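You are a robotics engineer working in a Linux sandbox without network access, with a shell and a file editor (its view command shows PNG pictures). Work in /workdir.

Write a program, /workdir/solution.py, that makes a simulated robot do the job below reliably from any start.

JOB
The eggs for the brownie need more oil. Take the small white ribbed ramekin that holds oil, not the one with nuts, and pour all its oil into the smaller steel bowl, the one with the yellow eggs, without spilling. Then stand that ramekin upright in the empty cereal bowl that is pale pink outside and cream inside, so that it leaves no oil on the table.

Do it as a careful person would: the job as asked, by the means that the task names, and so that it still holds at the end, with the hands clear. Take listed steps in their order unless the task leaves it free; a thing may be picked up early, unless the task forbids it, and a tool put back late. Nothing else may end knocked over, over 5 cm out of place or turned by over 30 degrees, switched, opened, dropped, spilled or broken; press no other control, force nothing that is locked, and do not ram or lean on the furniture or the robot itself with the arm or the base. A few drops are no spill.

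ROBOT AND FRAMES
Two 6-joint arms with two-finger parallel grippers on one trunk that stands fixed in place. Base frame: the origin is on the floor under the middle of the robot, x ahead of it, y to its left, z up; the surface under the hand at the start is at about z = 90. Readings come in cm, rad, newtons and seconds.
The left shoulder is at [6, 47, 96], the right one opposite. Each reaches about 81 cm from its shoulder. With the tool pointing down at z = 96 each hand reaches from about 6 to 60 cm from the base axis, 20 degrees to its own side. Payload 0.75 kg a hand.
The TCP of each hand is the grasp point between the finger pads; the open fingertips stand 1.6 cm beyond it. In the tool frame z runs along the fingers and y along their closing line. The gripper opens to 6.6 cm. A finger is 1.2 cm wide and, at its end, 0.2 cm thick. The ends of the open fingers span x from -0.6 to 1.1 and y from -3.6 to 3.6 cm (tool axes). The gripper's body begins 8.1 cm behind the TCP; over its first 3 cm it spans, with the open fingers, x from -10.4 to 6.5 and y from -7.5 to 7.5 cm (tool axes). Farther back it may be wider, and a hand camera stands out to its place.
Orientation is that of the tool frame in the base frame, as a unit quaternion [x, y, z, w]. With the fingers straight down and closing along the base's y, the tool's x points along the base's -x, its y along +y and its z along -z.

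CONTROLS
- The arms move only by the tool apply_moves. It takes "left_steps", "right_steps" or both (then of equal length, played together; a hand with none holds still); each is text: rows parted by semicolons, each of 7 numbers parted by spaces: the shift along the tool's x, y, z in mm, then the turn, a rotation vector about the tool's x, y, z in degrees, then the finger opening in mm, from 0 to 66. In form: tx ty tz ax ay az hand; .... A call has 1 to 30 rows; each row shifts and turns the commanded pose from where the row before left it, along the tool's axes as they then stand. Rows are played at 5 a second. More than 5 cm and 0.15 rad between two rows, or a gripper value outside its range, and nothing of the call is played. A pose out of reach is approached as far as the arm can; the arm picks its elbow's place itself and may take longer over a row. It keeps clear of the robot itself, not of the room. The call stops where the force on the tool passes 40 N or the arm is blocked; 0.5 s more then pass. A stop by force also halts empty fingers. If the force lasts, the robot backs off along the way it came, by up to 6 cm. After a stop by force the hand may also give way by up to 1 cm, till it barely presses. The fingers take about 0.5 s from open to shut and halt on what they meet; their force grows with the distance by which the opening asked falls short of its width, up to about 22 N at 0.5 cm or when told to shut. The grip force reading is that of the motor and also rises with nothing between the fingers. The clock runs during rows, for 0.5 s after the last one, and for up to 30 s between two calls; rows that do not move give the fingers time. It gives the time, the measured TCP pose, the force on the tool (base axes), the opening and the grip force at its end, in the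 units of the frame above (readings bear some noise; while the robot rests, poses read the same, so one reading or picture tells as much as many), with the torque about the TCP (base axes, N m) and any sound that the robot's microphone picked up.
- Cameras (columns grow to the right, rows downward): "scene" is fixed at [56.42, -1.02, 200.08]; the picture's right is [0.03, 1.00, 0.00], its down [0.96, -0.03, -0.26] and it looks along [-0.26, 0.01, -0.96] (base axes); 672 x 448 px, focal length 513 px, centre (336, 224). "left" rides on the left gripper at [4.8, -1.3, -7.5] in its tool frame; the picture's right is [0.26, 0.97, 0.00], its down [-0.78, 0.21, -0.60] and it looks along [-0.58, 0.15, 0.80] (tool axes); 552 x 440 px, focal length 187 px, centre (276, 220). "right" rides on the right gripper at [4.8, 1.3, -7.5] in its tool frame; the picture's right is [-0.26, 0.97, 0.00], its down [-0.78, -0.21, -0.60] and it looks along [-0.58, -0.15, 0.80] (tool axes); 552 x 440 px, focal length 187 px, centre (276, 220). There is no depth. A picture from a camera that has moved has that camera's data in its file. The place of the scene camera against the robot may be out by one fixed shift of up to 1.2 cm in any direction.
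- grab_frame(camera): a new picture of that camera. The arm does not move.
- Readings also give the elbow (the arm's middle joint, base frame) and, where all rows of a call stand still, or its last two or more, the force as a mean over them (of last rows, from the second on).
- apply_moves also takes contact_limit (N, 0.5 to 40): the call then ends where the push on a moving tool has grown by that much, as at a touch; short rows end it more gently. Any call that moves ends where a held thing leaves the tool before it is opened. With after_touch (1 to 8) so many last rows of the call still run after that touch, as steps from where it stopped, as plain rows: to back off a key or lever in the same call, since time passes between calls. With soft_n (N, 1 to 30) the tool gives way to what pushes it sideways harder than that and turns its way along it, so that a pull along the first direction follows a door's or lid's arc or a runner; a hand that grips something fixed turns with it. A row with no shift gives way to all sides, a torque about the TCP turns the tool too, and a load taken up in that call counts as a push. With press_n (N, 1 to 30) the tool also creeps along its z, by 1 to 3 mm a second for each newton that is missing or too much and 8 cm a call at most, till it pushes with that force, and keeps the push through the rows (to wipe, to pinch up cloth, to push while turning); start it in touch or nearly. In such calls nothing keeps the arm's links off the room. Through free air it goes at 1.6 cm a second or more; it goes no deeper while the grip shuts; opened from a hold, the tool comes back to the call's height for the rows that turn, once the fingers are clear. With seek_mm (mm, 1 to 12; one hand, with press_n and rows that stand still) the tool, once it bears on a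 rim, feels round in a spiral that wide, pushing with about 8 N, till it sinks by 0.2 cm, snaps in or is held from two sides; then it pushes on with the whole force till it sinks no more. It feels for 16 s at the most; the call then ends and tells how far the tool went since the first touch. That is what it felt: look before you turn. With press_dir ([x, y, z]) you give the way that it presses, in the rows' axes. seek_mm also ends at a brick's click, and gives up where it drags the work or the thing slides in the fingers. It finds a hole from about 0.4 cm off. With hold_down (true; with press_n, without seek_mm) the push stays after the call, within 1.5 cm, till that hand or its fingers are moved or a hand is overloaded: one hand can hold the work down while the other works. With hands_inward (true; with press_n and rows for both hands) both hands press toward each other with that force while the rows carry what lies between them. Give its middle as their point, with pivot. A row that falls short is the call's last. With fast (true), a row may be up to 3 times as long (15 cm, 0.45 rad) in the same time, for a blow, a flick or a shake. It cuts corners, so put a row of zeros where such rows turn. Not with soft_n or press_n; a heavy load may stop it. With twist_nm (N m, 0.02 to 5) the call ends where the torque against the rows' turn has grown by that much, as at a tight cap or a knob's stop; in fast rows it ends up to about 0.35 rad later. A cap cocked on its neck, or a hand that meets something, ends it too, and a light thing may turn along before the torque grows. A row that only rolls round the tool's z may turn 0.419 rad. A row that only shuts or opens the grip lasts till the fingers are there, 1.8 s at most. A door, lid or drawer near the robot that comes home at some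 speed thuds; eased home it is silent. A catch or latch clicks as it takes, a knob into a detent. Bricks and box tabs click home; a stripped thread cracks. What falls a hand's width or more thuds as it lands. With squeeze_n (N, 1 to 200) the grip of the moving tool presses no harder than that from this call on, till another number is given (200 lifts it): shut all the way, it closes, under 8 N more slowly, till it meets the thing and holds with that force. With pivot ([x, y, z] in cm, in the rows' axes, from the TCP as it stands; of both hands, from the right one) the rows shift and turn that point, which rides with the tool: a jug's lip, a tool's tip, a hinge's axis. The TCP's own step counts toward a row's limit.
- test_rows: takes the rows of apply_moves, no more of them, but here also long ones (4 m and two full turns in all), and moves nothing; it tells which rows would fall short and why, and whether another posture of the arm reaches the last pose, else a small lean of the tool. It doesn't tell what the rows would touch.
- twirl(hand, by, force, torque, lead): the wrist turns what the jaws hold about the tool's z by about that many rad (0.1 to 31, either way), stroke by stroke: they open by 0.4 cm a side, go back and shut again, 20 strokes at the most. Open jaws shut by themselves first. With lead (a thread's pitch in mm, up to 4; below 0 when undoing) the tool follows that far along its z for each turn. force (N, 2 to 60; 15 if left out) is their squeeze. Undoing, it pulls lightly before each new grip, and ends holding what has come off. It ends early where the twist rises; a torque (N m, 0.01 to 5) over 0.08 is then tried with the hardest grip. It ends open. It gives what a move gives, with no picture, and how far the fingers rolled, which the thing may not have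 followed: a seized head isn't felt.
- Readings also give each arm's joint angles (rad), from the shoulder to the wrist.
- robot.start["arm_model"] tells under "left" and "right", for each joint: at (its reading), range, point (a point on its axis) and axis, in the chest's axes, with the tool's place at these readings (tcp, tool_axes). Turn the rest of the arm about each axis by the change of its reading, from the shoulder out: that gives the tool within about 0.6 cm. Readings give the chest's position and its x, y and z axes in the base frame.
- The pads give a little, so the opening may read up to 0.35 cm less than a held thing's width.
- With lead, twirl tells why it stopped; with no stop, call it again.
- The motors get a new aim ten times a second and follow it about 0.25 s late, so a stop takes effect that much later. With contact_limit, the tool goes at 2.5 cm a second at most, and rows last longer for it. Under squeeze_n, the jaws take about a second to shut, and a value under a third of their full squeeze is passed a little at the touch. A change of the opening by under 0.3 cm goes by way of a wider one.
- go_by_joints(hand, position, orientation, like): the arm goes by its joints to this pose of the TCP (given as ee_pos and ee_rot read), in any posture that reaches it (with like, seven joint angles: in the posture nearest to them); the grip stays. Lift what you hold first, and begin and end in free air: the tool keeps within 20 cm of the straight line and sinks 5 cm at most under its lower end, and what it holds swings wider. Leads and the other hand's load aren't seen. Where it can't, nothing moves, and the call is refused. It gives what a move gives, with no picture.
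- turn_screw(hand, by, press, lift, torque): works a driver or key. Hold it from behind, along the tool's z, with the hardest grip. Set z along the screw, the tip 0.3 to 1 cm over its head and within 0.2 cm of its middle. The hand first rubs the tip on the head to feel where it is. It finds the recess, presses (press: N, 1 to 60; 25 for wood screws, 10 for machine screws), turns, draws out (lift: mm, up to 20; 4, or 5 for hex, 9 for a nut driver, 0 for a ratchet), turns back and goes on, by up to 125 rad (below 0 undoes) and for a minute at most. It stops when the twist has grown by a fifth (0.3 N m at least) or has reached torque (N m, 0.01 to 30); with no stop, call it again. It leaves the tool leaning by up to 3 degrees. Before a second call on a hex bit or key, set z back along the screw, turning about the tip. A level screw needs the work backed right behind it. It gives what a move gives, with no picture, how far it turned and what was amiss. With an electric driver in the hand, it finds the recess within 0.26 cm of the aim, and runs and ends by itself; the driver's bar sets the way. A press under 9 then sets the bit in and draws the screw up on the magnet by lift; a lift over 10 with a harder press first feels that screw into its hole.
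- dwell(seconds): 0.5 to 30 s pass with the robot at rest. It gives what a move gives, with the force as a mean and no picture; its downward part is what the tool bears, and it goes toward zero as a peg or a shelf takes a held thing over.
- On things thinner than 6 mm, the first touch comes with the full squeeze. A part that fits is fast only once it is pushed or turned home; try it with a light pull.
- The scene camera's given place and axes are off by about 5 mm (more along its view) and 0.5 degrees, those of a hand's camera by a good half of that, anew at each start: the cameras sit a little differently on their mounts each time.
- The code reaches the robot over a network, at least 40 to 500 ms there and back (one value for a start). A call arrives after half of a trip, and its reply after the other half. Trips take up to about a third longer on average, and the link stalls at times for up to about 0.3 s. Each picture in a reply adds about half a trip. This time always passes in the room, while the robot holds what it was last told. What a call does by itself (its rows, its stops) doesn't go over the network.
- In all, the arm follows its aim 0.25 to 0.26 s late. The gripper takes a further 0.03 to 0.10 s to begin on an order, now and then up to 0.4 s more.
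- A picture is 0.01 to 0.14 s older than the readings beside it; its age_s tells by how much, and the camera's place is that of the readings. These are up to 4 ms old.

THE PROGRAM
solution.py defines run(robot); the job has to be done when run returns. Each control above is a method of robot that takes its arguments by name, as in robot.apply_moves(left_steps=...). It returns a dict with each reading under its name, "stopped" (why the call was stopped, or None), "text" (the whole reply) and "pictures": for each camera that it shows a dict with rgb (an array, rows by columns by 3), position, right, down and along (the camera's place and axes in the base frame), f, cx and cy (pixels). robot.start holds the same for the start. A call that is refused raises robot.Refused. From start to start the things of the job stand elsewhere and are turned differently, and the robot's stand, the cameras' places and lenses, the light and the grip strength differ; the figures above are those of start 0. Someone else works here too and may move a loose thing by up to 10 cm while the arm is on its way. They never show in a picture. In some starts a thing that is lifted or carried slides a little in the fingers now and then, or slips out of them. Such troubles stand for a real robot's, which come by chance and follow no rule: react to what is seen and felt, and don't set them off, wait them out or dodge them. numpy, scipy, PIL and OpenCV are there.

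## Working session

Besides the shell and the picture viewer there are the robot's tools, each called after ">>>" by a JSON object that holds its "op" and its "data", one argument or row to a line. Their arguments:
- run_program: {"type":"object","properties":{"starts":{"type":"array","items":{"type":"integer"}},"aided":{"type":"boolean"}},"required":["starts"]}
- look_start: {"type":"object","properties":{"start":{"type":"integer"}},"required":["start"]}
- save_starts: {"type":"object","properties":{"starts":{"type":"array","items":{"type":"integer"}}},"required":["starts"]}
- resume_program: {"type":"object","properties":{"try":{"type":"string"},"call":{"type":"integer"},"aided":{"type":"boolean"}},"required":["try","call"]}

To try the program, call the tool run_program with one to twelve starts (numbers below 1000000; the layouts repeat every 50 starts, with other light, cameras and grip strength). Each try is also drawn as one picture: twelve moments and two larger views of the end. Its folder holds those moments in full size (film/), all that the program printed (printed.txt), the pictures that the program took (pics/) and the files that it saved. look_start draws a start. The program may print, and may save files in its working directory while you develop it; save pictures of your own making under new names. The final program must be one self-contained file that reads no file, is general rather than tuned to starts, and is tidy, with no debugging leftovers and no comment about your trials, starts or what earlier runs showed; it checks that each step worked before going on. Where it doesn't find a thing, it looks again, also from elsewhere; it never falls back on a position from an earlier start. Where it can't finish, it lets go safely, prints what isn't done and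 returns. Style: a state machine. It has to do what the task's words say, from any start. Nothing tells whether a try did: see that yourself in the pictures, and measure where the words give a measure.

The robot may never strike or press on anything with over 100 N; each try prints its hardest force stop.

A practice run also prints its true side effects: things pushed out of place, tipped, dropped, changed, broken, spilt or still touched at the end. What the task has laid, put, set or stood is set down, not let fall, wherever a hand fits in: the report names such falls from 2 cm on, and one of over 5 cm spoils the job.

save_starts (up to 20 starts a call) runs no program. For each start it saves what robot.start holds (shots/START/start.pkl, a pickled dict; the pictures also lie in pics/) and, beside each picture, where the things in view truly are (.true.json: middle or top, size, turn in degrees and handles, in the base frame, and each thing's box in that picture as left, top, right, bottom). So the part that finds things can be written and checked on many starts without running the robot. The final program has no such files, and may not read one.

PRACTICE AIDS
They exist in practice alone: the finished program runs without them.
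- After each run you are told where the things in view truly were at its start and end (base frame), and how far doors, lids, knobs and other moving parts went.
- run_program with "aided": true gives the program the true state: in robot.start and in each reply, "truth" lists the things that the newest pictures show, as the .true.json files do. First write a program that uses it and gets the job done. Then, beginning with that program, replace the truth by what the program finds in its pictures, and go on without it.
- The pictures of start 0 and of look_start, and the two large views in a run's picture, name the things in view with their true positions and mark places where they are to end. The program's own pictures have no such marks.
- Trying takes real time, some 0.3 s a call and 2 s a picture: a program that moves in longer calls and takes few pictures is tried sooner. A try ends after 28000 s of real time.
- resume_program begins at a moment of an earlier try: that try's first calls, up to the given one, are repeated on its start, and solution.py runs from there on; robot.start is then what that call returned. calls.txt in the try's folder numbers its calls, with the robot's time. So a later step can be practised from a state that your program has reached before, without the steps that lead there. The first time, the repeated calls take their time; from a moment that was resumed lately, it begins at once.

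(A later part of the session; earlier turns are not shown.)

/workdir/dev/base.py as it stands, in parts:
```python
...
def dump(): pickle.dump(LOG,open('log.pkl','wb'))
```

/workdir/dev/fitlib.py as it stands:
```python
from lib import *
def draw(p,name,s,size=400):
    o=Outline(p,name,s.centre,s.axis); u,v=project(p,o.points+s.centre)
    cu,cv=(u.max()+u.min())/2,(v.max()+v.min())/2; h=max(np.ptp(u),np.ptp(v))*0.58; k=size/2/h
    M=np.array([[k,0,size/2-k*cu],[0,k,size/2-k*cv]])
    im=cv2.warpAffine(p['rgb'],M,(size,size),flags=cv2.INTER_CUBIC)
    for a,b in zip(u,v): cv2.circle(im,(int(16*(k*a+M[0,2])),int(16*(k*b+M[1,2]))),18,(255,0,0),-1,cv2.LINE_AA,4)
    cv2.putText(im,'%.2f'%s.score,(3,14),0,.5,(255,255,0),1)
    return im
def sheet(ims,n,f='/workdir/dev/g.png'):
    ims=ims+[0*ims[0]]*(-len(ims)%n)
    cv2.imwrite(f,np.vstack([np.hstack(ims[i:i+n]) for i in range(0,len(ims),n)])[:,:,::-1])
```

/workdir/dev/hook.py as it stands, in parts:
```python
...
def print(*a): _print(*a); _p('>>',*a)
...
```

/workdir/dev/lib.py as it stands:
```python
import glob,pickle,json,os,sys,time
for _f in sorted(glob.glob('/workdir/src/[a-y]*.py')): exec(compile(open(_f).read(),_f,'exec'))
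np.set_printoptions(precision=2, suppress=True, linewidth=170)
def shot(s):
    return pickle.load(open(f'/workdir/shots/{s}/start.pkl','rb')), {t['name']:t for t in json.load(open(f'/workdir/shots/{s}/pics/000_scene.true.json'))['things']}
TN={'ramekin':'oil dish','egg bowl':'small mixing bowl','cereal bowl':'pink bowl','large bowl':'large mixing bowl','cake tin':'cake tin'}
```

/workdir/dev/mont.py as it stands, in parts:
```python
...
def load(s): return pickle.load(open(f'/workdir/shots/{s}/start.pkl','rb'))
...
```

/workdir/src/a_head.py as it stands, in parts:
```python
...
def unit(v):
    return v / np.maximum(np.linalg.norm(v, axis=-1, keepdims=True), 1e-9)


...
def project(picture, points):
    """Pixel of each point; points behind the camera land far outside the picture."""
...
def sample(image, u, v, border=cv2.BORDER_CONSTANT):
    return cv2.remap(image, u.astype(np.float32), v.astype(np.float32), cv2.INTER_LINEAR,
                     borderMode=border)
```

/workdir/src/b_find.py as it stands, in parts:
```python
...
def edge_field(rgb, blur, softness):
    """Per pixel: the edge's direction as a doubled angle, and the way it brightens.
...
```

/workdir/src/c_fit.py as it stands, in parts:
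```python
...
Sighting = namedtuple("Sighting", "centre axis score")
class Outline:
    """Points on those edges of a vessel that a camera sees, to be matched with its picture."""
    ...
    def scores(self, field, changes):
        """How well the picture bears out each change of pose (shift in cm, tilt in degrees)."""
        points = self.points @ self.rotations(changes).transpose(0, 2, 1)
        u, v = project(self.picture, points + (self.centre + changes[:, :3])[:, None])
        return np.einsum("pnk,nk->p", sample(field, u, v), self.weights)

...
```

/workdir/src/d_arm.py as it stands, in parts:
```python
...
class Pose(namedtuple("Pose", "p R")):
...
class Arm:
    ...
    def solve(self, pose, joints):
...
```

View /workdir/dev/g.png

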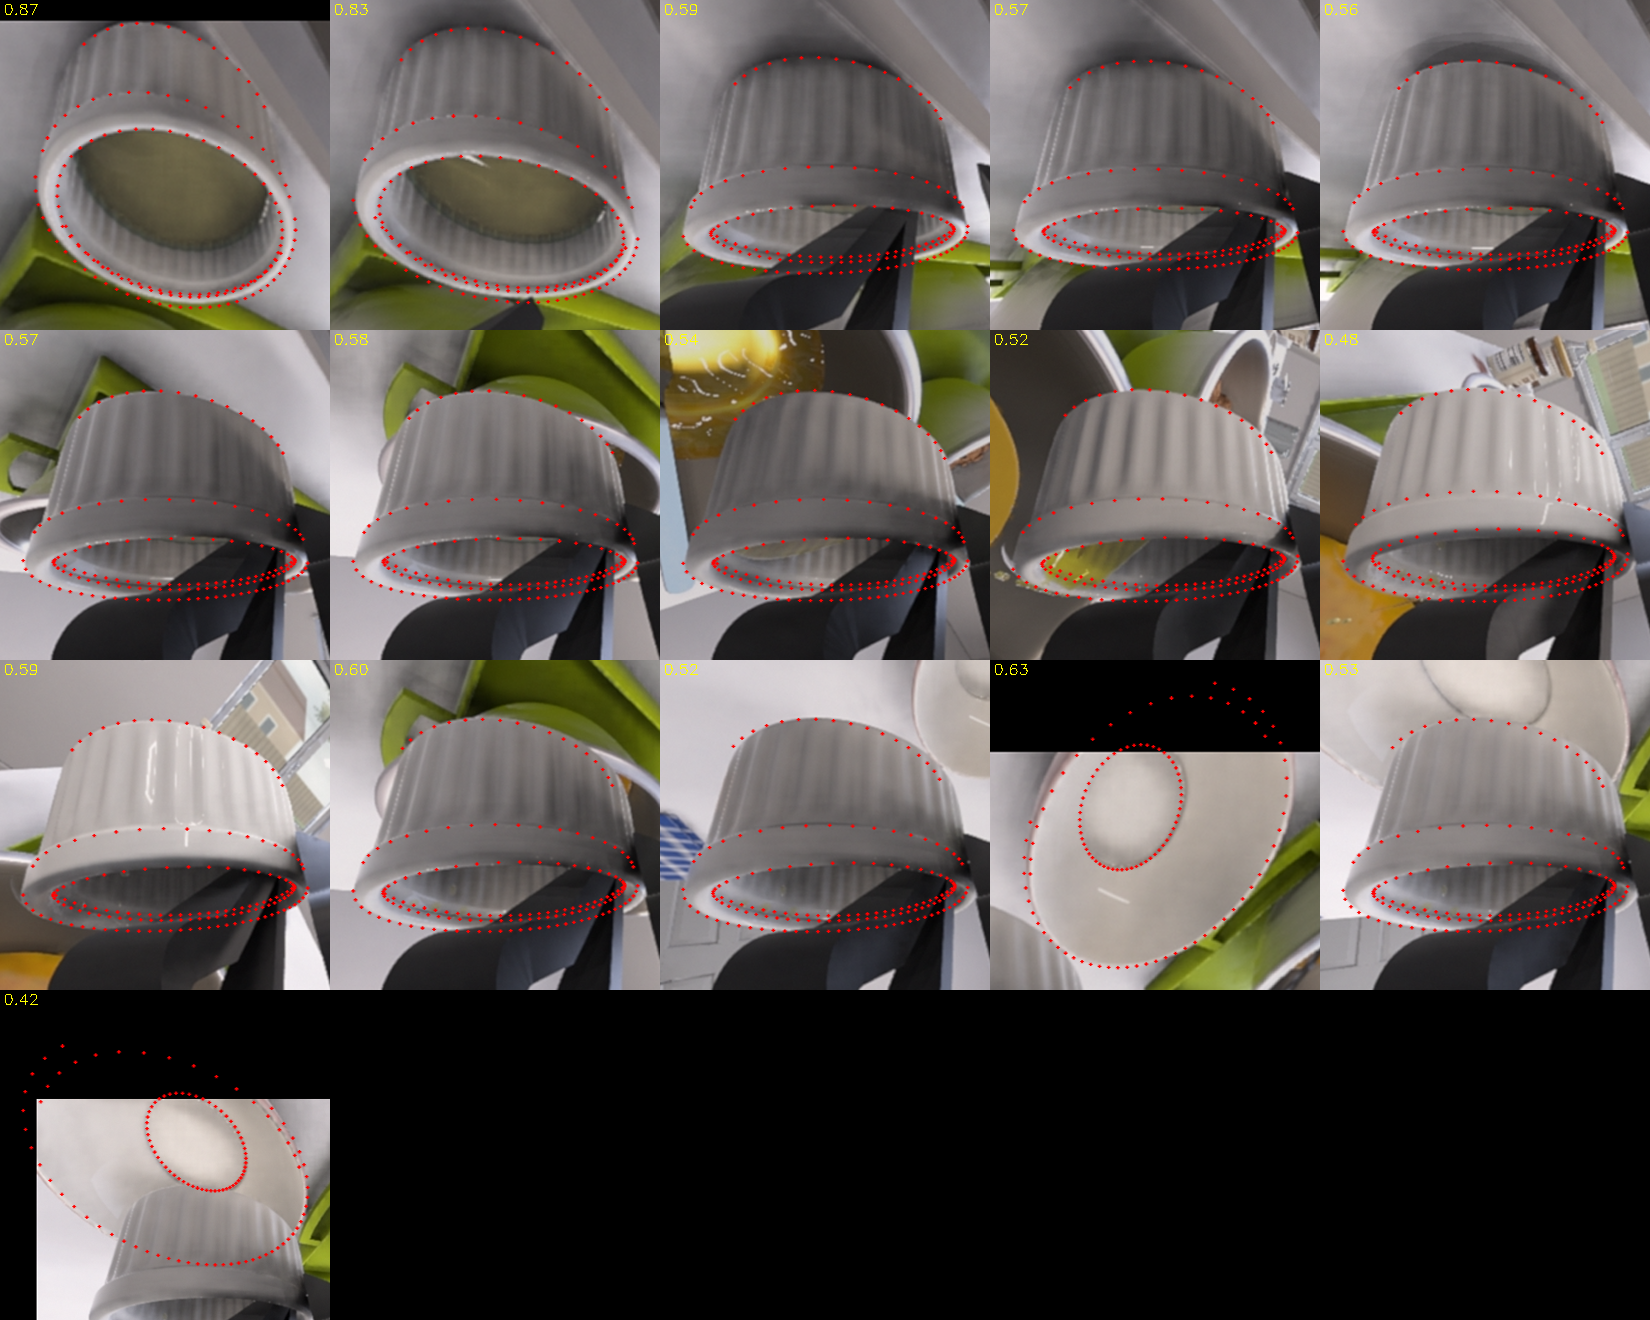

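```bash
cd /workdir/dev && python3 - <<'E'
from fitlib import *
ims=[]
for run in ('009_start0','009_start3','009_start14'):
    L=pickle.load(open(f'/workdir/runs/{run}/log.pkl','rb'))
    for k,a,s in L:
        if k=='grab_frame': r=s
        if k=='measure' and a[1]=='cereal bowl':
            ims.append(a[0]['rgb']); rr=r
print(rr['truth'])
sheet([ims[i] for i in (0,2,4,1,3,5)],3)
E
```

```text
[{'name': 'oil dish', 'centre': [52.3, -13.5, 101.1], 'size': [9.0, 8.8, 4.6], 'yaw': 57.0, 'tilt': 2, 'foot_top_z': [98.6, 103.6]}, {'name': 'small mixing bowl', 'centre': [48.2, 8.9, 95.0], 'size': [21.9, 21.9, 9.2], 'yaw': 90.0, 'tilt': 0, 'foot_top_z': [90.4, 99.6]}, {'name': 'pink bowl', 'top': [53.2, -13.4, 90.7], 'size': [4.9, 4.9], 'yaw': 165.0}, {'name': 'cereal bowl', 'centre': [53.2, -13.4, 93.1], 'size': [13.5, 13.3, 6.1], 'yaw': 165.0, 'tilt': 0, 'foot_top_z': [90.0, 96.1]}, {'name': 'fork', 'centre': [51.6, 7.1, 95.6], 'size': [19.8, 2.8, 1.7], 'yaw': 170.0, 'tilt': 33, 'foot_top_z': [89.5, 101.7]}, {'name': 'cake tin', 'centre': [41.5, -33.5, 93.7], 'size': [21.0, 20.7, 7.5], 'yaw': 90.0, 'tilt': 0, 'foot_top_z': [90.0, 97.5]}, {'name': 'small hanging ring', 'centre': [40.3, 15.1, 96.5], 'moves': 'turns', 'axis': [-0.62, -0.79, 0.0], 'pivot': [40.3, 15.1, 98.1], 'now': 90.0, 'shut_open': [8.0, 100.0]}, {'name': 'large mixing bowl', 'centre': [52.2, 33.4, 96.1], 'size': [28.0, 28.0, 11.5], 'yaw': 90.0, 'tilt': 0, 'foot_top_z': [90.4, 101.9]}, {'name': 'fork', 'centre': [57.3, 39.3, 98.0], 'size': [19.8, 2.8, 1.7], 'yaw': -110.0, 'tilt': 138, 'foot_top_z': [90.8, 105.2]}, {'name': 'serving tray', 'centre': [51.9, 22.2, 91.5], 'size': [49.7, 29.0, 3.0], 'yaw': 90.0, 'tilt': 0, 'foot_top_z': [90.0, 93.0], 'handles': [[51.7, -2.0, 92.6], [52.1, 46.5, 92.6]]}, {'name':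 'hazelnut dish', 'centre': [42.0, 69.5, 92.3], 'size': [9.0, 8.8, 4.6], 'yaw': 90.0, 'tilt': 0, 'foot_top_z': [90.0, 94.6]}, {'name': 'lid', 'centre': [34.0, 80.0, 102.0], 'size': [8.6, 8.6, 1.8], 'yaw': 75.0, 'tilt': 0, 'foot_top_z': [101.1, 102.9]}, {'name': 'large hanging ring', 'centre': [63.2, 23.3, 99.2], 'moves': 'turns', 'axis': [0.68, 0.74, 0.0], 'pivot': [61.9, 24.6, 100.4], 'now': 34.0, 'shut_open': [8.0, 100.0]}, {'name': 'split ring', 'centre': [64.5, 22.9, 97.3], 'moves': 'turns', 'axis': [0.0, 1.0, 0.01], 'pivot': [64.5, 23.0, 98.4], 'now': 0.0, 'shut_open': [-70.0, 70.0]}, {'name': 'cocoa tin', 'centre': [34.0, 80.0, 96.3], 'size': [7.8, 7.8, 12.6], 'yaw': 75.0, 'tilt': 0, 'foot_top_z': [90.0, 102.6]}, {'name': 'silicone spatula', 'centre': [41.5, -49.5, 90.6], 'size': [26.6, 5.4, 1.3], 'yaw': -178.0, 'tilt': 0, 'foot_top_z': [90.0, 91.3], 'handles': [[46.4, -49.3, 90.7]]}]
```

View /workdir/dev/g.png

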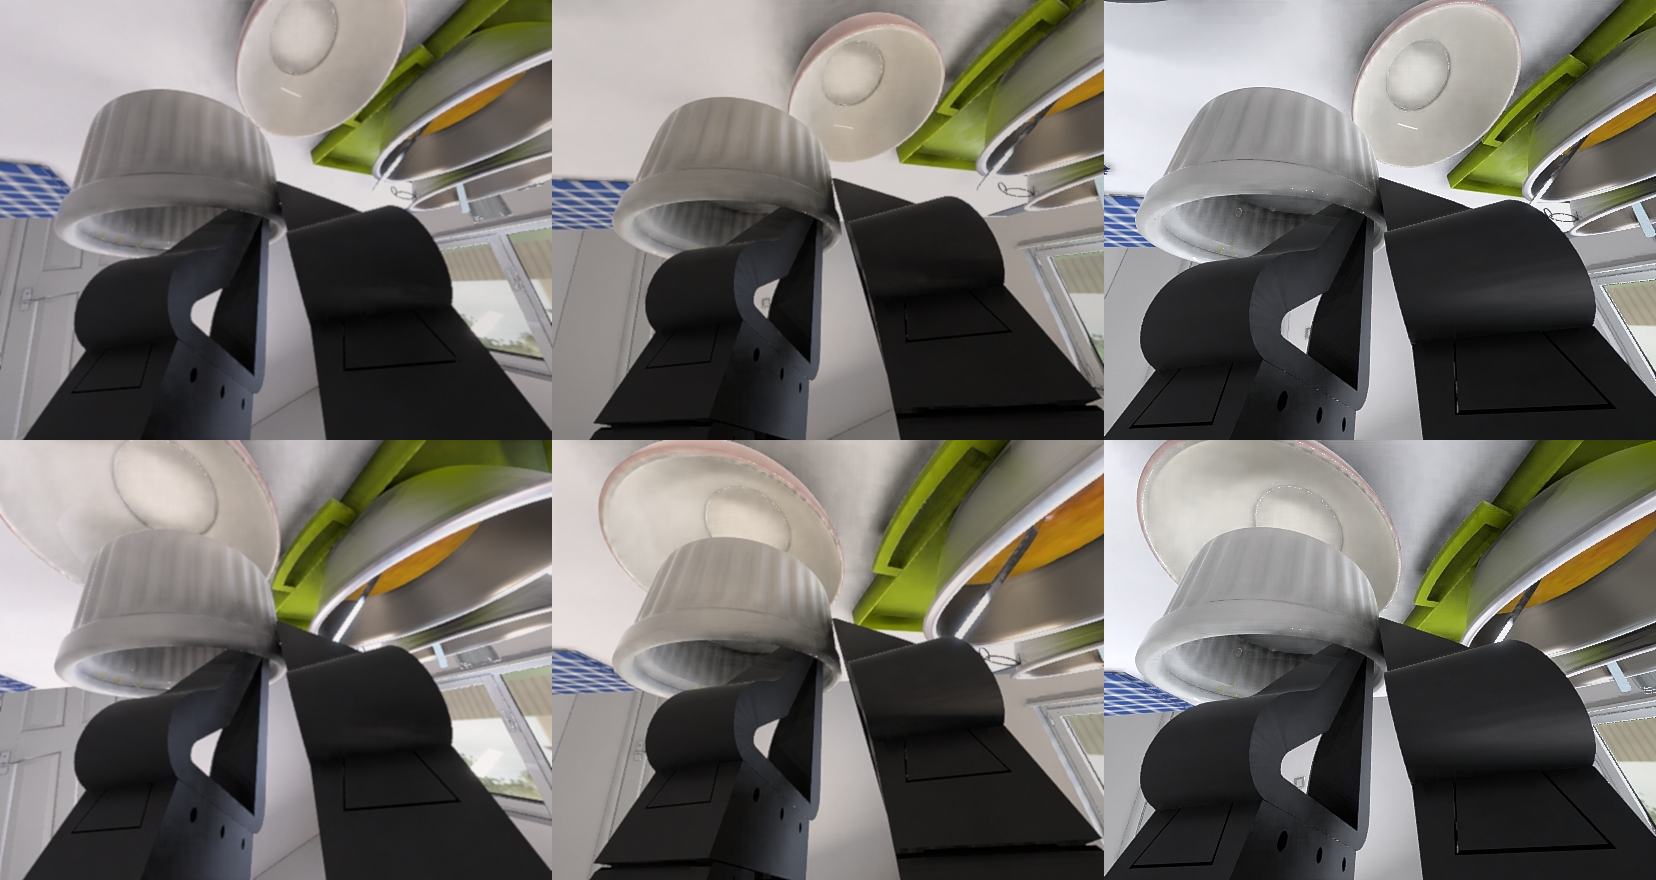

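```bash
cd /workdir/dev && cat > data.py <<'E'
from fitlib import *
def load(runs):
    D=[]
    for run in runs:
        L=pickle.load(open(f'/workdir/runs/{run}/log.pkl','rb'))
        for k,a,s in L:
            if k=='grab_frame': r=s
            if k!='measure' and 't' in s: last=s
            if k=='measure':
                T={t['name']:t for t in r.get('truth',[])}
                D.append(dict(run=run,pic=a[0],name=a[1],init=a[2],args=a[3],kw=a[4],s=Sighting(*s),T=T,tool=Pose(np.array(last['right_ee_pos']),Rotation.from_quat(last['right_ee_rot']).as_matrix()),w=last['right_gripper_width']))
    return D
E
python3 - <<'E'
from data import *
D=load(['009_start0','009_start3','009_start14'])
print([(i,d['run'][4:],d['name'][0]) for i,d in enumerate(D)])
def ef(rgb,blur=0.9,soft=0.004):
    rgb = np.log(rgb.astype(np.float32) + 25.0); grey=rgb.mean(2)
    t=0
    for ch,s,g in ((grey, blur, 1.0),(rgb[..., 0] - rgb[..., 1], blur + 0.5, 1.5),(grey - rgb[..., 2], blur + 0.5, 2.0)):
        sm=cv2.GaussianBlur(ch,(0,0),s)*g/32; t=t+cv2.Scharr(sm,-1,1,0)**2+cv2.Scharr(sm,-1,0,1)**2
    return t/(cv2.dilate(t,np.ones((5,5)))+soft**2)
ims=[]
for i in (1,12,17,28,33,44):
    d=D[i]; p=d['pic']; o=Outline(p,d['name'],d['s'].centre,d['s'].axis); u,v=project(p,o.points+d['s'].centre)
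    size=460; cu,cv=(u.max()+u.min())/2,(v.max()+v.min())/2; h=max(np.ptp(u),np.ptp(v))*0.56; k=size/2/h
    M=np.array([[k,0,size/2-k*cu],[0,k,size/2-k*cv]])
    for im in (p['rgb'],cv2.cvtColor((255*ef(p['rgb'])).astype(np.uint8),cv2.COLOR_GRAY2RGB)):
        ims.append(cv2.warpAffine(im,M,(size,size),flags=cv2.INTER_CUBIC))
sheet(ims,4)
for d in (D[0],D[16],D[32]):
    p=d['pic']; T=d['tool']; print(T.R.T@(p['position']-T.p),T.R.T@p['along'],p['f'],p['rgb'].shape)
E
```

```text
[(0, 'start0', 'r'), (1, 'start0', 'r'), (2, 'start0', 'r'), (3, 'start0', 'r'), (4, 'start0', 'r'), (5, 'start0', 'r'), (6, 'start0', 'r'), (7, 'start0', 'r'), (8, 'start0', 'r'), (9, 'start0', 'r'), (10, 'start0', 'r'), (11, 'start0', 'r'), (12, 'start0', 'r'), (13, 'start0', 'c'), (14, 'start0', 'r'), (15, 'start0', 'c'), (16, 'start3', 'r'), (17, 'start3', 'r'), (18, 'start3', 'r'), (19, 'start3', 'r'), (20, 'start3', 'r'), (21, 'start3', 'r'), (22, 'start3', 'r'), (23, 'start3', 'r'), (24, 'start3', 'r'), (25, 'start3', 'r'), (26, 'start3', 'r'), (27, 'start3', 'r'), (28, 'start3', 'r'), (29, 'start3', 'c'), (30, 'start3', 'r'), (31, 'start3', 'c'), (32, 'start14', 'r'), (33, 'start14', 'r'), (34, 'start14', 'r'), (35, 'start14', 'r'), (36, 'start14', 'r'), (37, 'start14', 'r'), (38, 'start14', 'r'), (39, 'start14', 'r'), (40, 'start14', 'r'), (41, 'start14', 'r'), (42, 'start14', 'r'), (43, 'start14', 'r'), (44, 'start14', 'r'), (45, 'start14', 'c'), (46, 'start14', 'r'), (47, 'start14', 'c')]
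[ 4.81  1.24 -7.37] [-0.58 -0.15  0.8 ] 186.9 (440, 552, 3)
[ 4.82  1.28 -7.38] [-0.58 -0.15  0.8 ] 186.9 (440, 552, 3)
[ 4.88  1.3  -7.45] [-0.58 -0.15  0.8 ] 186.9 (440, 552, 3)
```

View /workdir/dev/g.png

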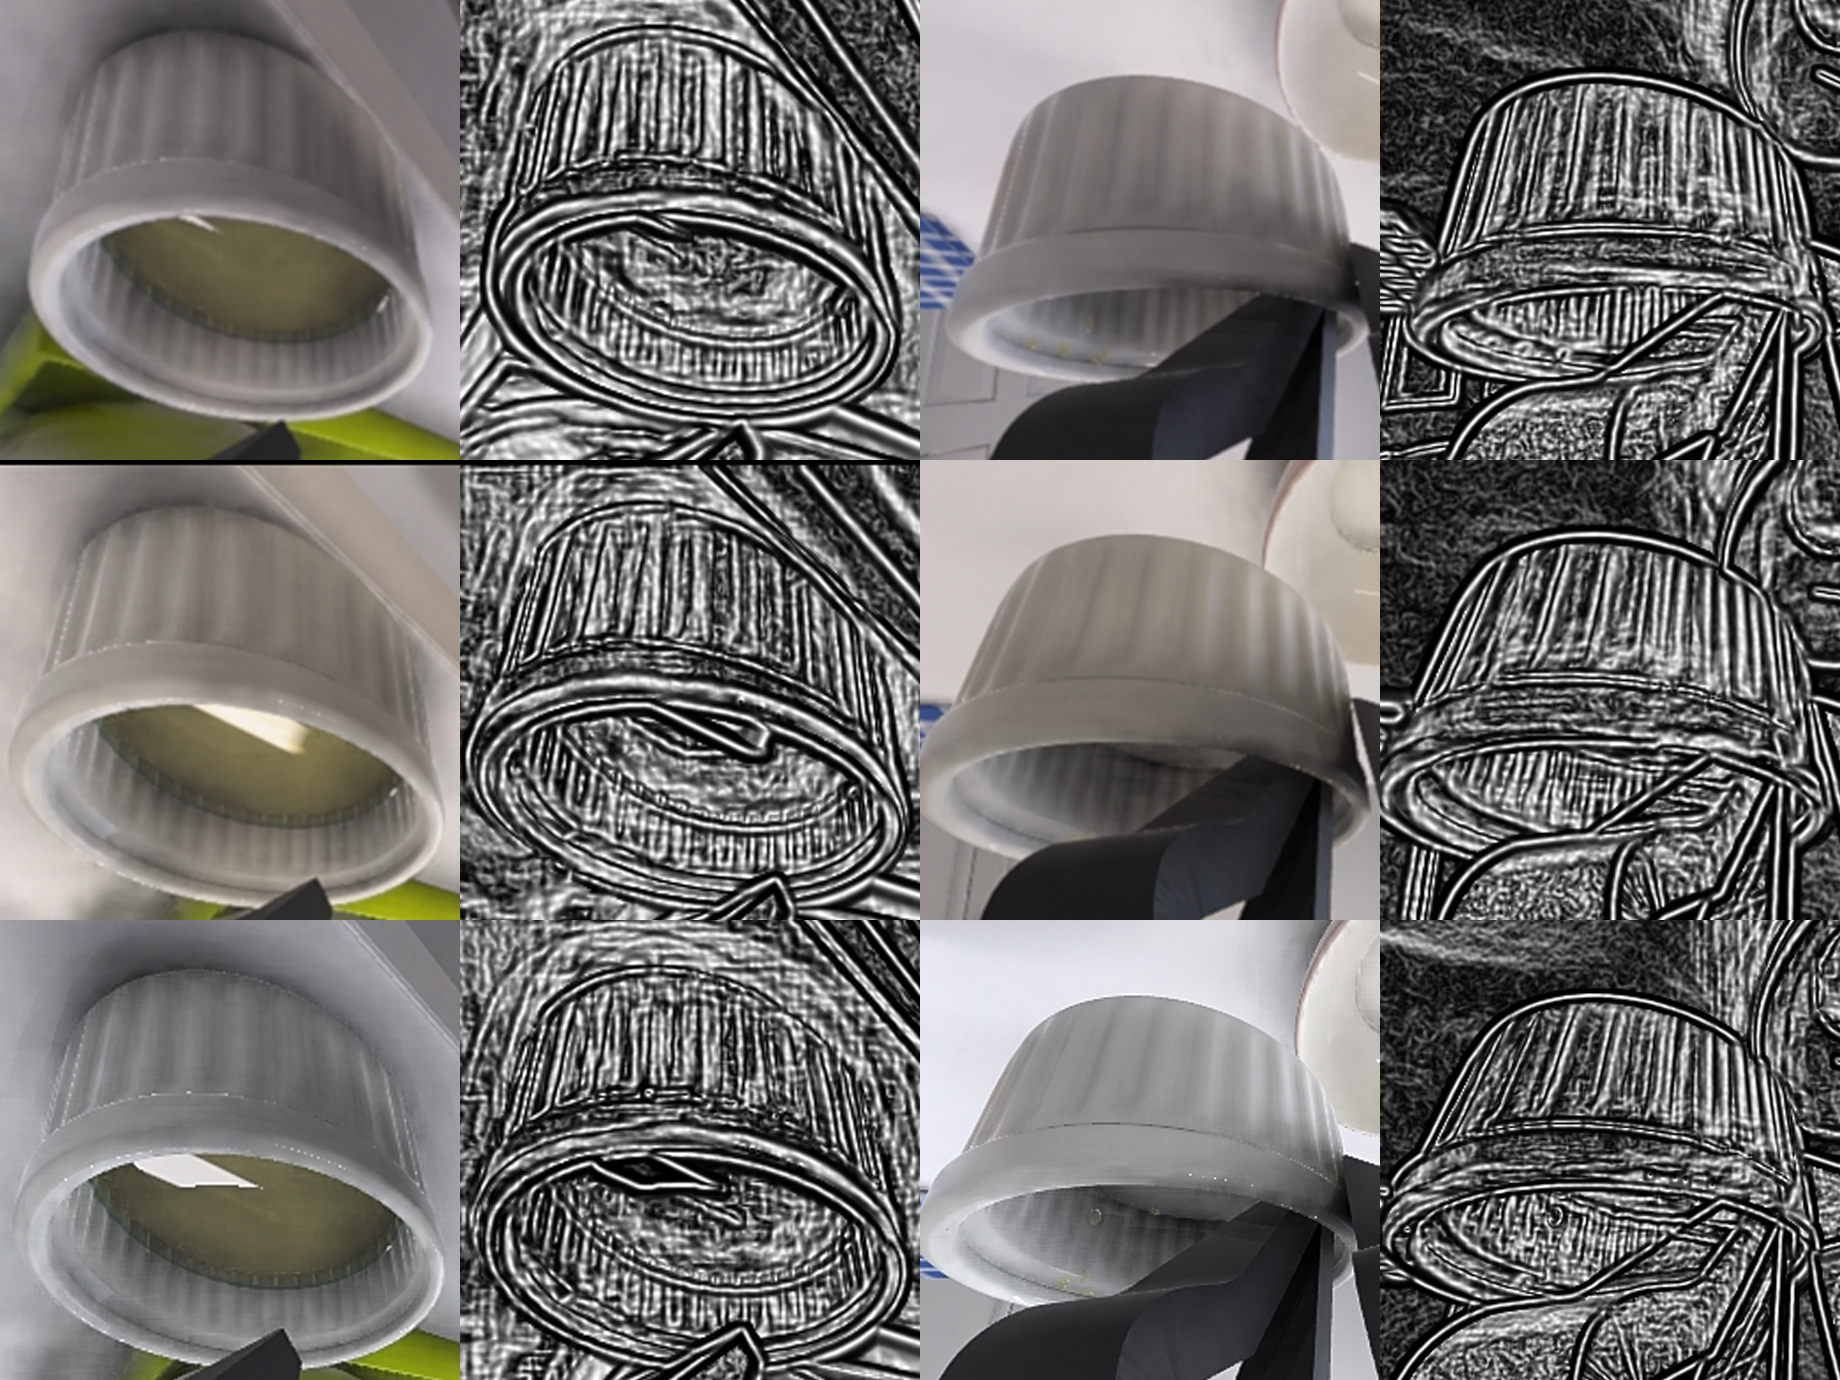

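```bash
cd /workdir/dev && python3 - <<'E'
from data import *
ims=[]
for s in (0,3,14,5,51,57):
    st,_=shot(s); p=st['pictures']['right']; im=p['rgb'].copy()
    T=Pose(np.array(st['right_ee_pos']),Rotation.from_quat(st['right_ee_rot']).as_matrix())
    print(s,T.R.T@(p['position']-T.p),T.R.T@p['along'],p['f'])
    im=(255*(im/255.)**0.6).astype(np.uint8)
    for y in (-3.3,3.3):
        for x in (-.6,.6):
            u,v=project(p,T.p+T.R@[x,y,1.6]); cv2.circle(im,(int(u),int(v)),2,(255,0,0),-1)
    ims.append(im)
sheet(ims,3)
E
```

```text
0 [ 4.77  1.31 -7.44] [-0.58 -0.15  0.8 ] 186.9
3 [ 4.83  1.37 -7.43] [-0.58 -0.15  0.8 ] 186.9
14 [ 4.86  1.25 -7.41] [-0.58 -0.15  0.8 ] 186.9
5 [ 4.83  1.35 -7.43] [-0.58 -0.16  0.8 ] 186.9
51 [ 4.84  1.23 -7.41] [-0.58 -0.15  0.8 ] 186.9
57 [ 4.8   1.19 -7.44] [-0.58 -0.15  0.8 ] 186.9
```

View /workdir/dev/g.png

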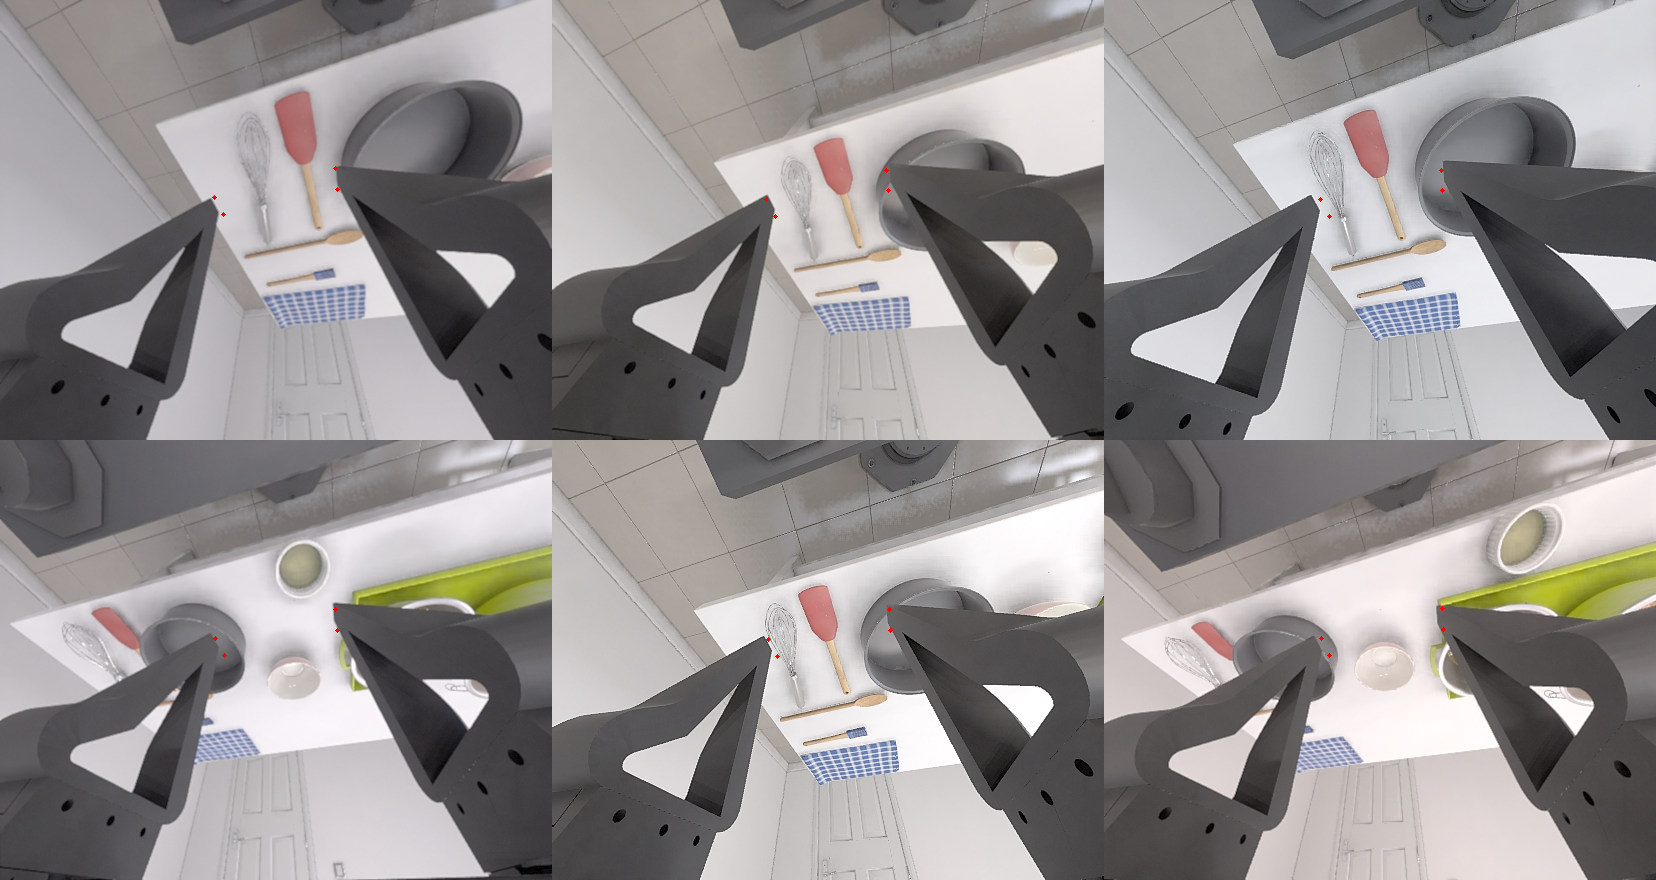

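```bash
cd /workdir/dev && python3 - <<'E'
from data import *
st,_=shot(51); p=st['pictures']['right']; im=(255*(p['rgb']/255.)**0.55).astype(np.uint8)[140:440]
im=cv2.resize(im,None,fx=3,fy=3,interpolation=cv2.INTER_CUBIC)
sheet([im],1)
E
```

```text
(no output)
```

View /workdir/dev/g.png

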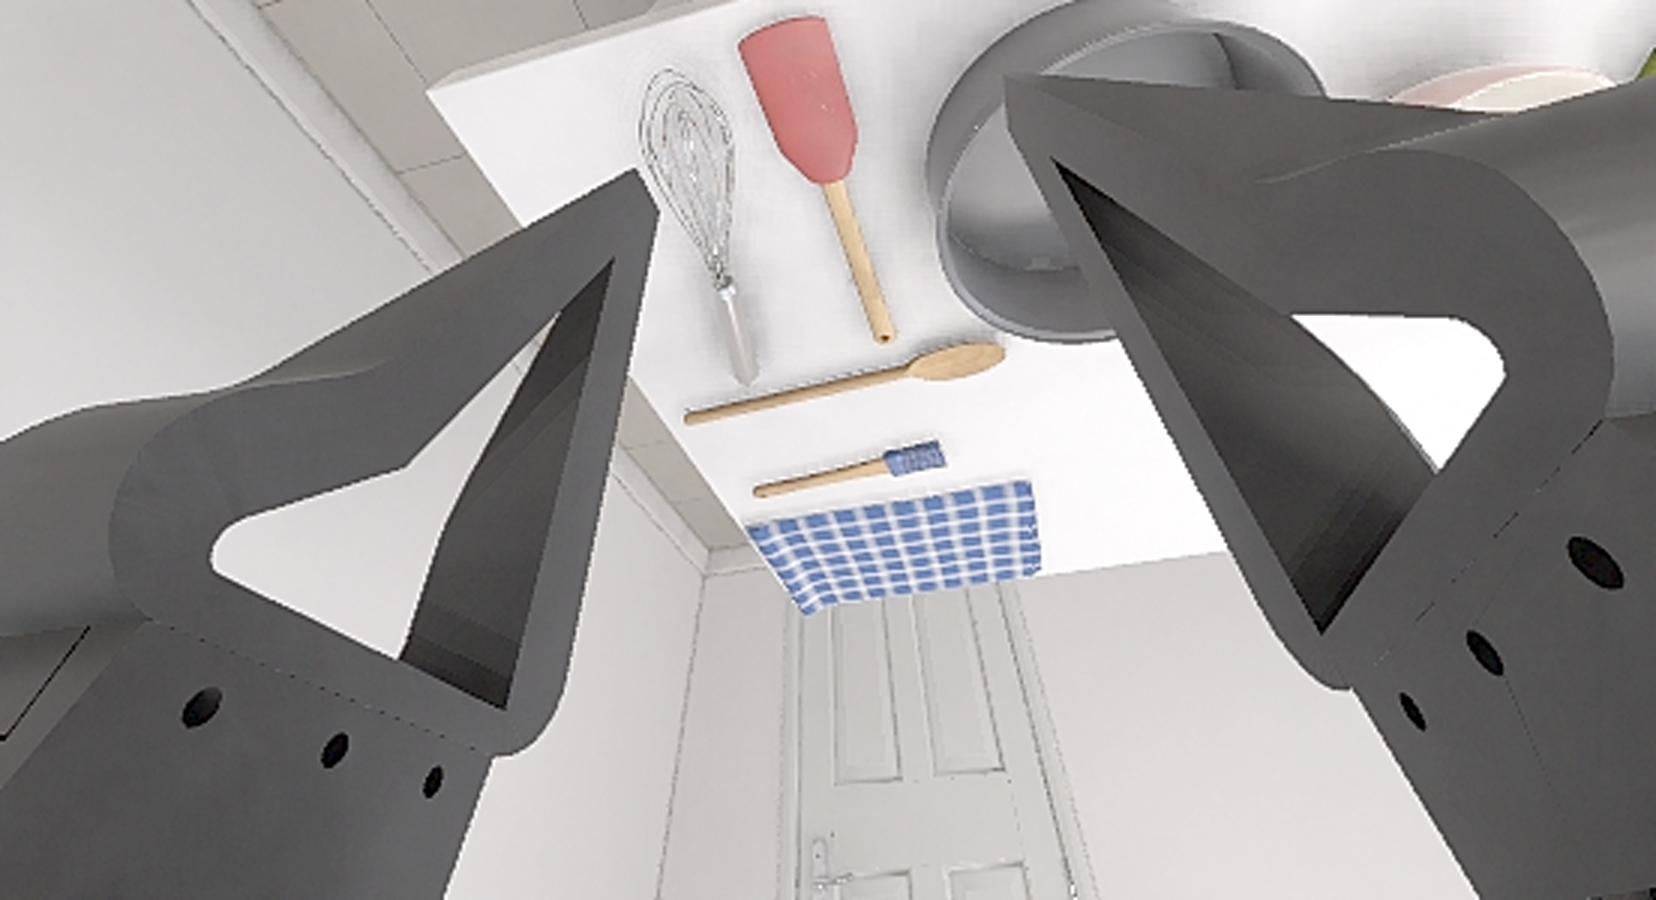

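```bash
cd /workdir/dev && python3 - <<'E'
from data import *
from scipy.optimize import least_squares
st,_=shot(51); p=st['pictures']['right']
T=Pose(np.array(st['right_ee_pos']),Rotation.from_quat(st['right_ee_rot']).as_matrix())
def cv(a): a=np.array(a,float); return np.c_[(a[:,0]+.5)/3-.5,140+(a[:,1]+.5)/3-.5]
Lp=cv([(637,170),(659,212),(613,258),(506,710),(405,467),(202,707),(335,750),(433,781),(492,757)])
Rp=cv([(1003,73),(1007,130),(1053,158),(1322,633),(1292,314),(1596,562),(1485,652),(1412,711),(1351,689)])
def bp(px,y,off):
    r=(p['along']+np.outer((px[:,0]-p['cx'])/p['f'],p['right'])+np.outer((px[:,1]-p['cy'])/p['f'],p['down']))@T.R
    r=Rotation.from_rotvec(np.radians(off[3:])).apply(r)
    c=T.R.T@(p['position']-T.p)+off[:3]
    return c+r*((y-c[1])/r[:,1])[:,None]
def f(x):
    off=np.r_[0,x[0],0,x[1],0,x[2]]; return (bp(Lp,-3.305,off)-bp(Rp,3.305,off))[:,[0,2]].ravel()
s=least_squares(f,[0,0,0]); x=s.x; print(x,s.fun.std()); off=np.r_[0,x[0],0,x[1],0,x[2]]
print(np.c_[bp(Lp,-3.305,off),bp(Rp,3.305,off)])
print(bp(cv([(565,690),(445,895),(240,518),(222,576),(400,660),(380,362)]),-3.305,off))
print(bp(cv([(1275,635),(1478,895),(1450,318),(1503,380),(1440,468),(1270,182)]),3.305,off))
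# outer back edge
def plane(px,m):
    r=(p['along']+np.outer((px[:,0]-p['cx'])/p['f'],p['right'])+np.outer((px[:,1]-p['cy'])/p['f'],p['down']))@T.R
    r=Rotation.from_rotvec(np.radians(off[3:])).apply(r)*[1,m,1]; c=(T.R.T@(p['position']-T.p)+off[:3])*[1,m,1]; n=unit(np.cross(*r)); return n,n@c
n1,d1=plane(cv([(633,170),(245,381)]),-1); n2,d2=plane(cv([(1015,73),(1480,112)]),1)
for z in (1.6,0,-1,-2): print(np.linalg.solve([n1,n2,[0,0,1]],[d1,d2,z]))
E
```

```text
[-0.33 -2.17 -1.14] 0.10860563475195212
[[ 0.8  -3.31  1.63  0.88  3.31  1.77]
 [-0.15 -3.31  1.66 -0.17  3.31  1.73]
 [ 0.46 -3.31 -0.53  0.49  3.31 -0.56]
 [-0.59 -3.31 -5.74 -0.56  3.31 -5.94]
 [ 1.61 -3.31 -4.71  1.66  3.31 -4.87]
 [ 1.89 -3.31 -6.31  1.87  3.31 -6.49]
 [ 0.93 -3.31 -6.3   0.89  3.31 -6.49]
 [-0.05 -3.31 -6.29 -0.1   3.31 -6.49]
 [-0.62 -3.31 -6.05 -0.65  3.31 -6.24]]
[[-1.39 -3.31 -5.4 ]
 [-0.61 -3.31 -6.81]
 [ 2.4  -3.31 -5.52]
 [ 2.27 -3.31 -5.79]
 [ 0.77 -3.31 -5.77]
 [ 2.33 -3.31 -4.22]]
[[-1.34  3.31 -5.7 ]
 [-0.71  3.31 -7.17]
 [ 2.4   3.31 -5.65]
 [ 2.3   3.31 -5.93]
 [ 1.62  3.31 -5.94]
 [ 2.4   3.31 -4.42]]
[0.52 4.56 1.6 ]
[0.98 4.81 0.  ]
[ 1.26  4.97 -1.  ]
[ 1.54  5.13 -2.  ]
```

```bash
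cd /workdir/dev && cat > fing.py <<'E'
from data import *
from scipy.optimize import least_squares
st,_=shot(51); p=st['pictures']['right']
T=Pose(np.array(st['right_ee_pos']),Rotation.from_quat(st['right_ee_rot']).as_matrix())
def cv(a): a=np.array(a,float); return np.c_[(a[:,0]+.5)/3-.5,140+(a[:,1]+.5)/3-.5]
Lp=cv([(637,170),(659,212),(613,258),(506,710),(405,467),(202,707),(335,750),(433,781),(492,757)])
Rp=cv([(1003,73),(1007,130),(1053,158),(1322,633),(1292,314),(1596,562),(1485,652),(1412,711),(1351,689)])
def pr(P,off):
    c=T.R.T@(p['position']-T.p)+off[:3]; Q=Rotation.from_rotvec(np.radians(off[3:6])).inv().apply(P-c)
    q=dict(p); q['f']=p['f']*(1+off[6])
    return np.array(project(q,p['position']+Q@T.R.T)).T
for wf in (1000,10):
  def f(x):
    off=np.r_[0,x[0],0,x[1],0,x[2],x[3]]; P=np.insert(x[4:].reshape(-1,2),1,3.305,axis=1)
    return np.r_[(pr(P*[1,-1,1],off)-Lp).ravel(),(pr(P,off)-Rp).ravel(),wf*x[3]]
  s=least_squares(f,np.r_[0,0,0,0,[0,-3]*9]); print(s.x[:4],s.fun.std(),s.x[4:].reshape(-1,2).T,s.fun,sep='\n')
E
python3 fing.py
```

```text
[-0.23 -0.64 -0.63 -0.  ]
1.7525938531004277
[[ 0.9  -0.09  0.51 -0.56  1.65  1.9   0.93 -0.05 -0.61]
 [ 1.56  1.55 -0.62 -5.88 -4.82 -6.44 -6.43 -6.43 -6.18]]
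[ 2.74 -2.11  2.89 -1.1   2.41 -1.22 -0.41  0.9   0.12 -0.18 -1.52  1.68 -0.74  1.74 -0.37  1.86 -0.05  1.24  5.08  0.33  4.76 -0.55  3.94 -0.19 -0.67 -0.52  0.2   0.08
 -1.65 -0.62 -1.04 -0.98 -0.7  -1.25 -0.27 -0.94 -0.78]
[-0.21 -0.96 -0.16 -0.13]
0.5677340622317902
[[ 1.59  0.64  1.1  -0.21  1.96  2.11  1.18  0.24 -0.28]
 [ 0.64  0.58 -1.42 -6.33 -5.24 -6.69 -6.75 -6.8  -6.61]]
[ 0.33 -0.67  0.57  0.16  0.21  0.14 -0.99  0.15 -0.8   0.8   1.09  0.01  0.27  0.06 -0.13  0.27 -0.34  0.09  0.85  0.35  0.72 -0.42  0.22 -0.21 -1.16  0.31 -1.1  -0.24
  0.89 -0.37  0.25 -0.14 -0.18 -0.14 -0.4   0.07 -1.27]
```

```bash
cd /workdir/dev && cat > fing.py <<'E'
from data import *
from scipy.optimize import least_squares
from scipy.sparse import lil_matrix
S=[*range(20),*range(50,70),*range(100,120)]
P=[]
for s in S:
    st,_=shot(s); p=st['pictures']['right']
    T=Pose(np.array(st['right_ee_pos']),Rotation.from_quat(st['right_ee_rot']).as_matrix())
    q=dict(p); q['position']=T.R.T@(p['position']-T.p)
    for k in ('right','down','along'): q[k]=T.R.T@p[k]
    g=cv2.GaussianBlur(p['rgb'].astype(np.float32).mean(2),(0,0),0.8); q['g']=np.dstack([cv2.Scharr(g,-1,1,0),cv2.Scharr(g,-1,0,1)])/32
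    q['w']=st['right_gripper_width']; P.append(q)
print(np.mean([q['position'] for q in P],0),np.std([q['position'] for q in P],0),np.std([q['along'] for q in P],0)*57,set(q['f'] for q in P),set(q['w'] for q in P),p['along'])
V0=np.array([[1.5,5.1,-1.8],[.8,3.3,1.6],[-.15,3.3,1.6],[-1.33,3.3,-5.2],[1.65,3.3,-4.8],[2.35,3.3,-5.5],[2.25,3.3,-5.85],[1.6,3.3,-5.85],[-.62,3.3,-6.25],[-.62,3.3,-6.7]])
SEG=[(0,1,12),(1,2,4),(2,3,16),(4,5,6),(6,7,5),(8,9,5)]
def pts(V):
    a=np.vstack([V[i]+np.linspace(.1,.9,n)[:,None]*(V[j]-V[i]) for i,j,n in SEG]); t=np.vstack([np.tile(unit(V[j]-V[i]),(n,1)) for i,j,n in SEG])
    return np.vstack([a,a*[1,-1,1]]),np.vstack([t,-t*[1,-1,1]])
def pr(q,X,o):
    Q=Rotation.from_rotvec(np.radians(o[3:6])).inv().apply(X-q['position']-o[:3]); return np.array(project(q,q['position']+Q)).T
def nrm(q,X,t,o):
    U=pr(q,X,o); d=unit(pr(q,X+.02*t,o)-U); return U,np.c_[-d[:,1],d[:,0]]
rng=np.random.default_rng(0); O=np.zeros((len(P),6)); X,t=pts(V0)
for k,q in enumerate(P):
    U,n=nrm(q,X,t,O[k]); F=edge_field(q['rgb'],.8,.03)[...,2:].copy(); c=np.zeros(3)
    for b,sd,N in ((4,.5,6000),(2,.1,800),(1,.04,500)):
        tr=c+rng.normal(size=(N,3))*sd; u,v=project(q,X-tr[:,None]); sc=np.einsum('pnk,nk->p',sample(cv2.GaussianBlur(F,(0,0),b),u,v),n)/len(n); c=tr[np.argmax(sc)]
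    O[k,:3]=c; q['sc']=sc.max()
print(np.array([q['sc'] for q in P]))
V=V0.copy()
for R in (6,4,2.5,2):
    X,t=pts(V); M=[]
    for k,q in enumerate(P):
        U,n=nrm(q,X,t,O[k]); d=np.arange(-R,R+.01,.1); W=U[:,None]+d[:,None]*n[:,None]
        g=np.einsum('ndk,nk->nd',cv2.remap(q['g'],W[...,0].astype('f'),W[...,1].astype('f'),cv2.INTER_CUBIC),n); j=g.argmax(1)
        M.append((W[np.arange(len(j)),j],n*((g.max(1)>3)&(j>0)&(j<len(d)-1))[:,None]))
    nv=V.size; m=len(X)+6
    def res(x):
        X,_=pts(x[:nv].reshape(-1,3)); Ox=x[nv:].reshape(-1,6); Vx=x[:nv].reshape(-1,3)
        return np.concatenate([np.r_[((pr(q,X,o)-W)*n).sum(1),o/[2,2,2,.8,.8,.8]] for q,o,(W,n) in zip(P,Ox,M)]+[((Vx-V0)*np.where(np.isin(np.arange(len(V0)),[1,2])[:,None],[3,300,3],3)).ravel()])
    Sp=lil_matrix((m*len(P)+nv,nv+O.size)); Sp[:,:nv]=1
    for k in range(len(P)): Sp[k*m:k*m+m,nv+6*k:nv+6*k+6]=1
    from scipy.optimize._numdiff import approx_derivative
    x=np.r_[V.ravel(),O.ravel()]
    for it in range(5):
        r=res(x); J=approx_derivative(res,x,method='2-point',abs_step=1e-4,sparsity=Sp).toarray(); w=1/np.sqrt(1+(r/.5)**2); w[-nv:]=1
        x-=np.linalg.solve(J.T@(J*w[:,None]),J.T@(w*r))
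    V=x[:nv].reshape(-1,3); O=x[nv:].reshape(-1,6); print(R,np.abs(res(x)).mean())
print(V); print(O.mean(0),O.std(0)); A=np.array([P[0][k] for k in ('right','down','along')]); print((O[:,:3]@A.T).std(0),np.abs(O[:,:3]@A.T).max(0)); print(O[[0,3,14]])
pickle.dump((S,O,V),open('fing.pkl','wb'))
ims=[]
for k in (0,3,14):
    im=cv2.resize((255*(P[k]['rgb']/255.)**0.55).astype(np.uint8),None,fx=2,fy=2)
    for u,v in pr(P[k],pts(V)[0],O[k]): cv2.circle(im,(int(2*u+1),int(2*v+1)),2,(255,0,0),-1)
    ims.append(im[280:])
sheet(ims[1:],1)
E
python3 fing.py
```

```text
[ 4.83  1.27 -7.43] [0.04 0.04 0.01] [0.05 0.06 0.04] {186.9} {6.58, 6.57, 6.6, 6.61, 6.59, 6.62} [ 0.57 -0.16 -0.8 ]
[0.71 0.66 0.37 0.69 0.64 0.47 0.57 0.31 0.69 0.53 0.6  0.68 0.67 0.65 0.55 0.67 0.67 0.48 0.7  0.66 0.71 0.5  0.57 0.74 0.54 0.46 0.59 0.42 0.49 0.42 0.54 0.58 0.75
 0.57 0.71 0.56 0.69 0.63 0.79 0.68 0.51 0.71 0.48 0.48 0.66 0.52 0.54 0.62 0.53 0.62 0.52 0.72 0.73 0.67 0.48 0.53 0.67 0.48 0.61 0.38]
6 0.33784515783373004
4 0.22673953485840093
2.5 0.14550369378114825
2 0.14478882895308415
[[ 1.97  4.91 -1.85]
 [ 1.37  3.3   1.4 ]
 [ 0.35  3.3   1.38]
 [-1.92  3.93 -4.94]
 [ 1.63  3.96 -4.66]
 [ 2.32  4.04 -5.39]
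 [ 2.34  4.13 -5.73]
 [ 1.49  4.1  -5.75]
 [-1.4   4.08 -6.23]
 [-1.4   4.08 -6.68]]
[ 0.46  0.05 -0.21  0.08 -0.01  0.16] [0.2  0.22 0.3  0.19 0.26 0.46]
[0.22 0.17 0.32] [0.8  0.56 1.18]
[[ 0.48  0.11  0.02 -0.01  0.19  0.49]
 [ 0.47 -0.13 -0.29  0.16  0.07  0.09]
 [ 0.06  0.12  0.41  0.23 -0.17  0.49]]
```

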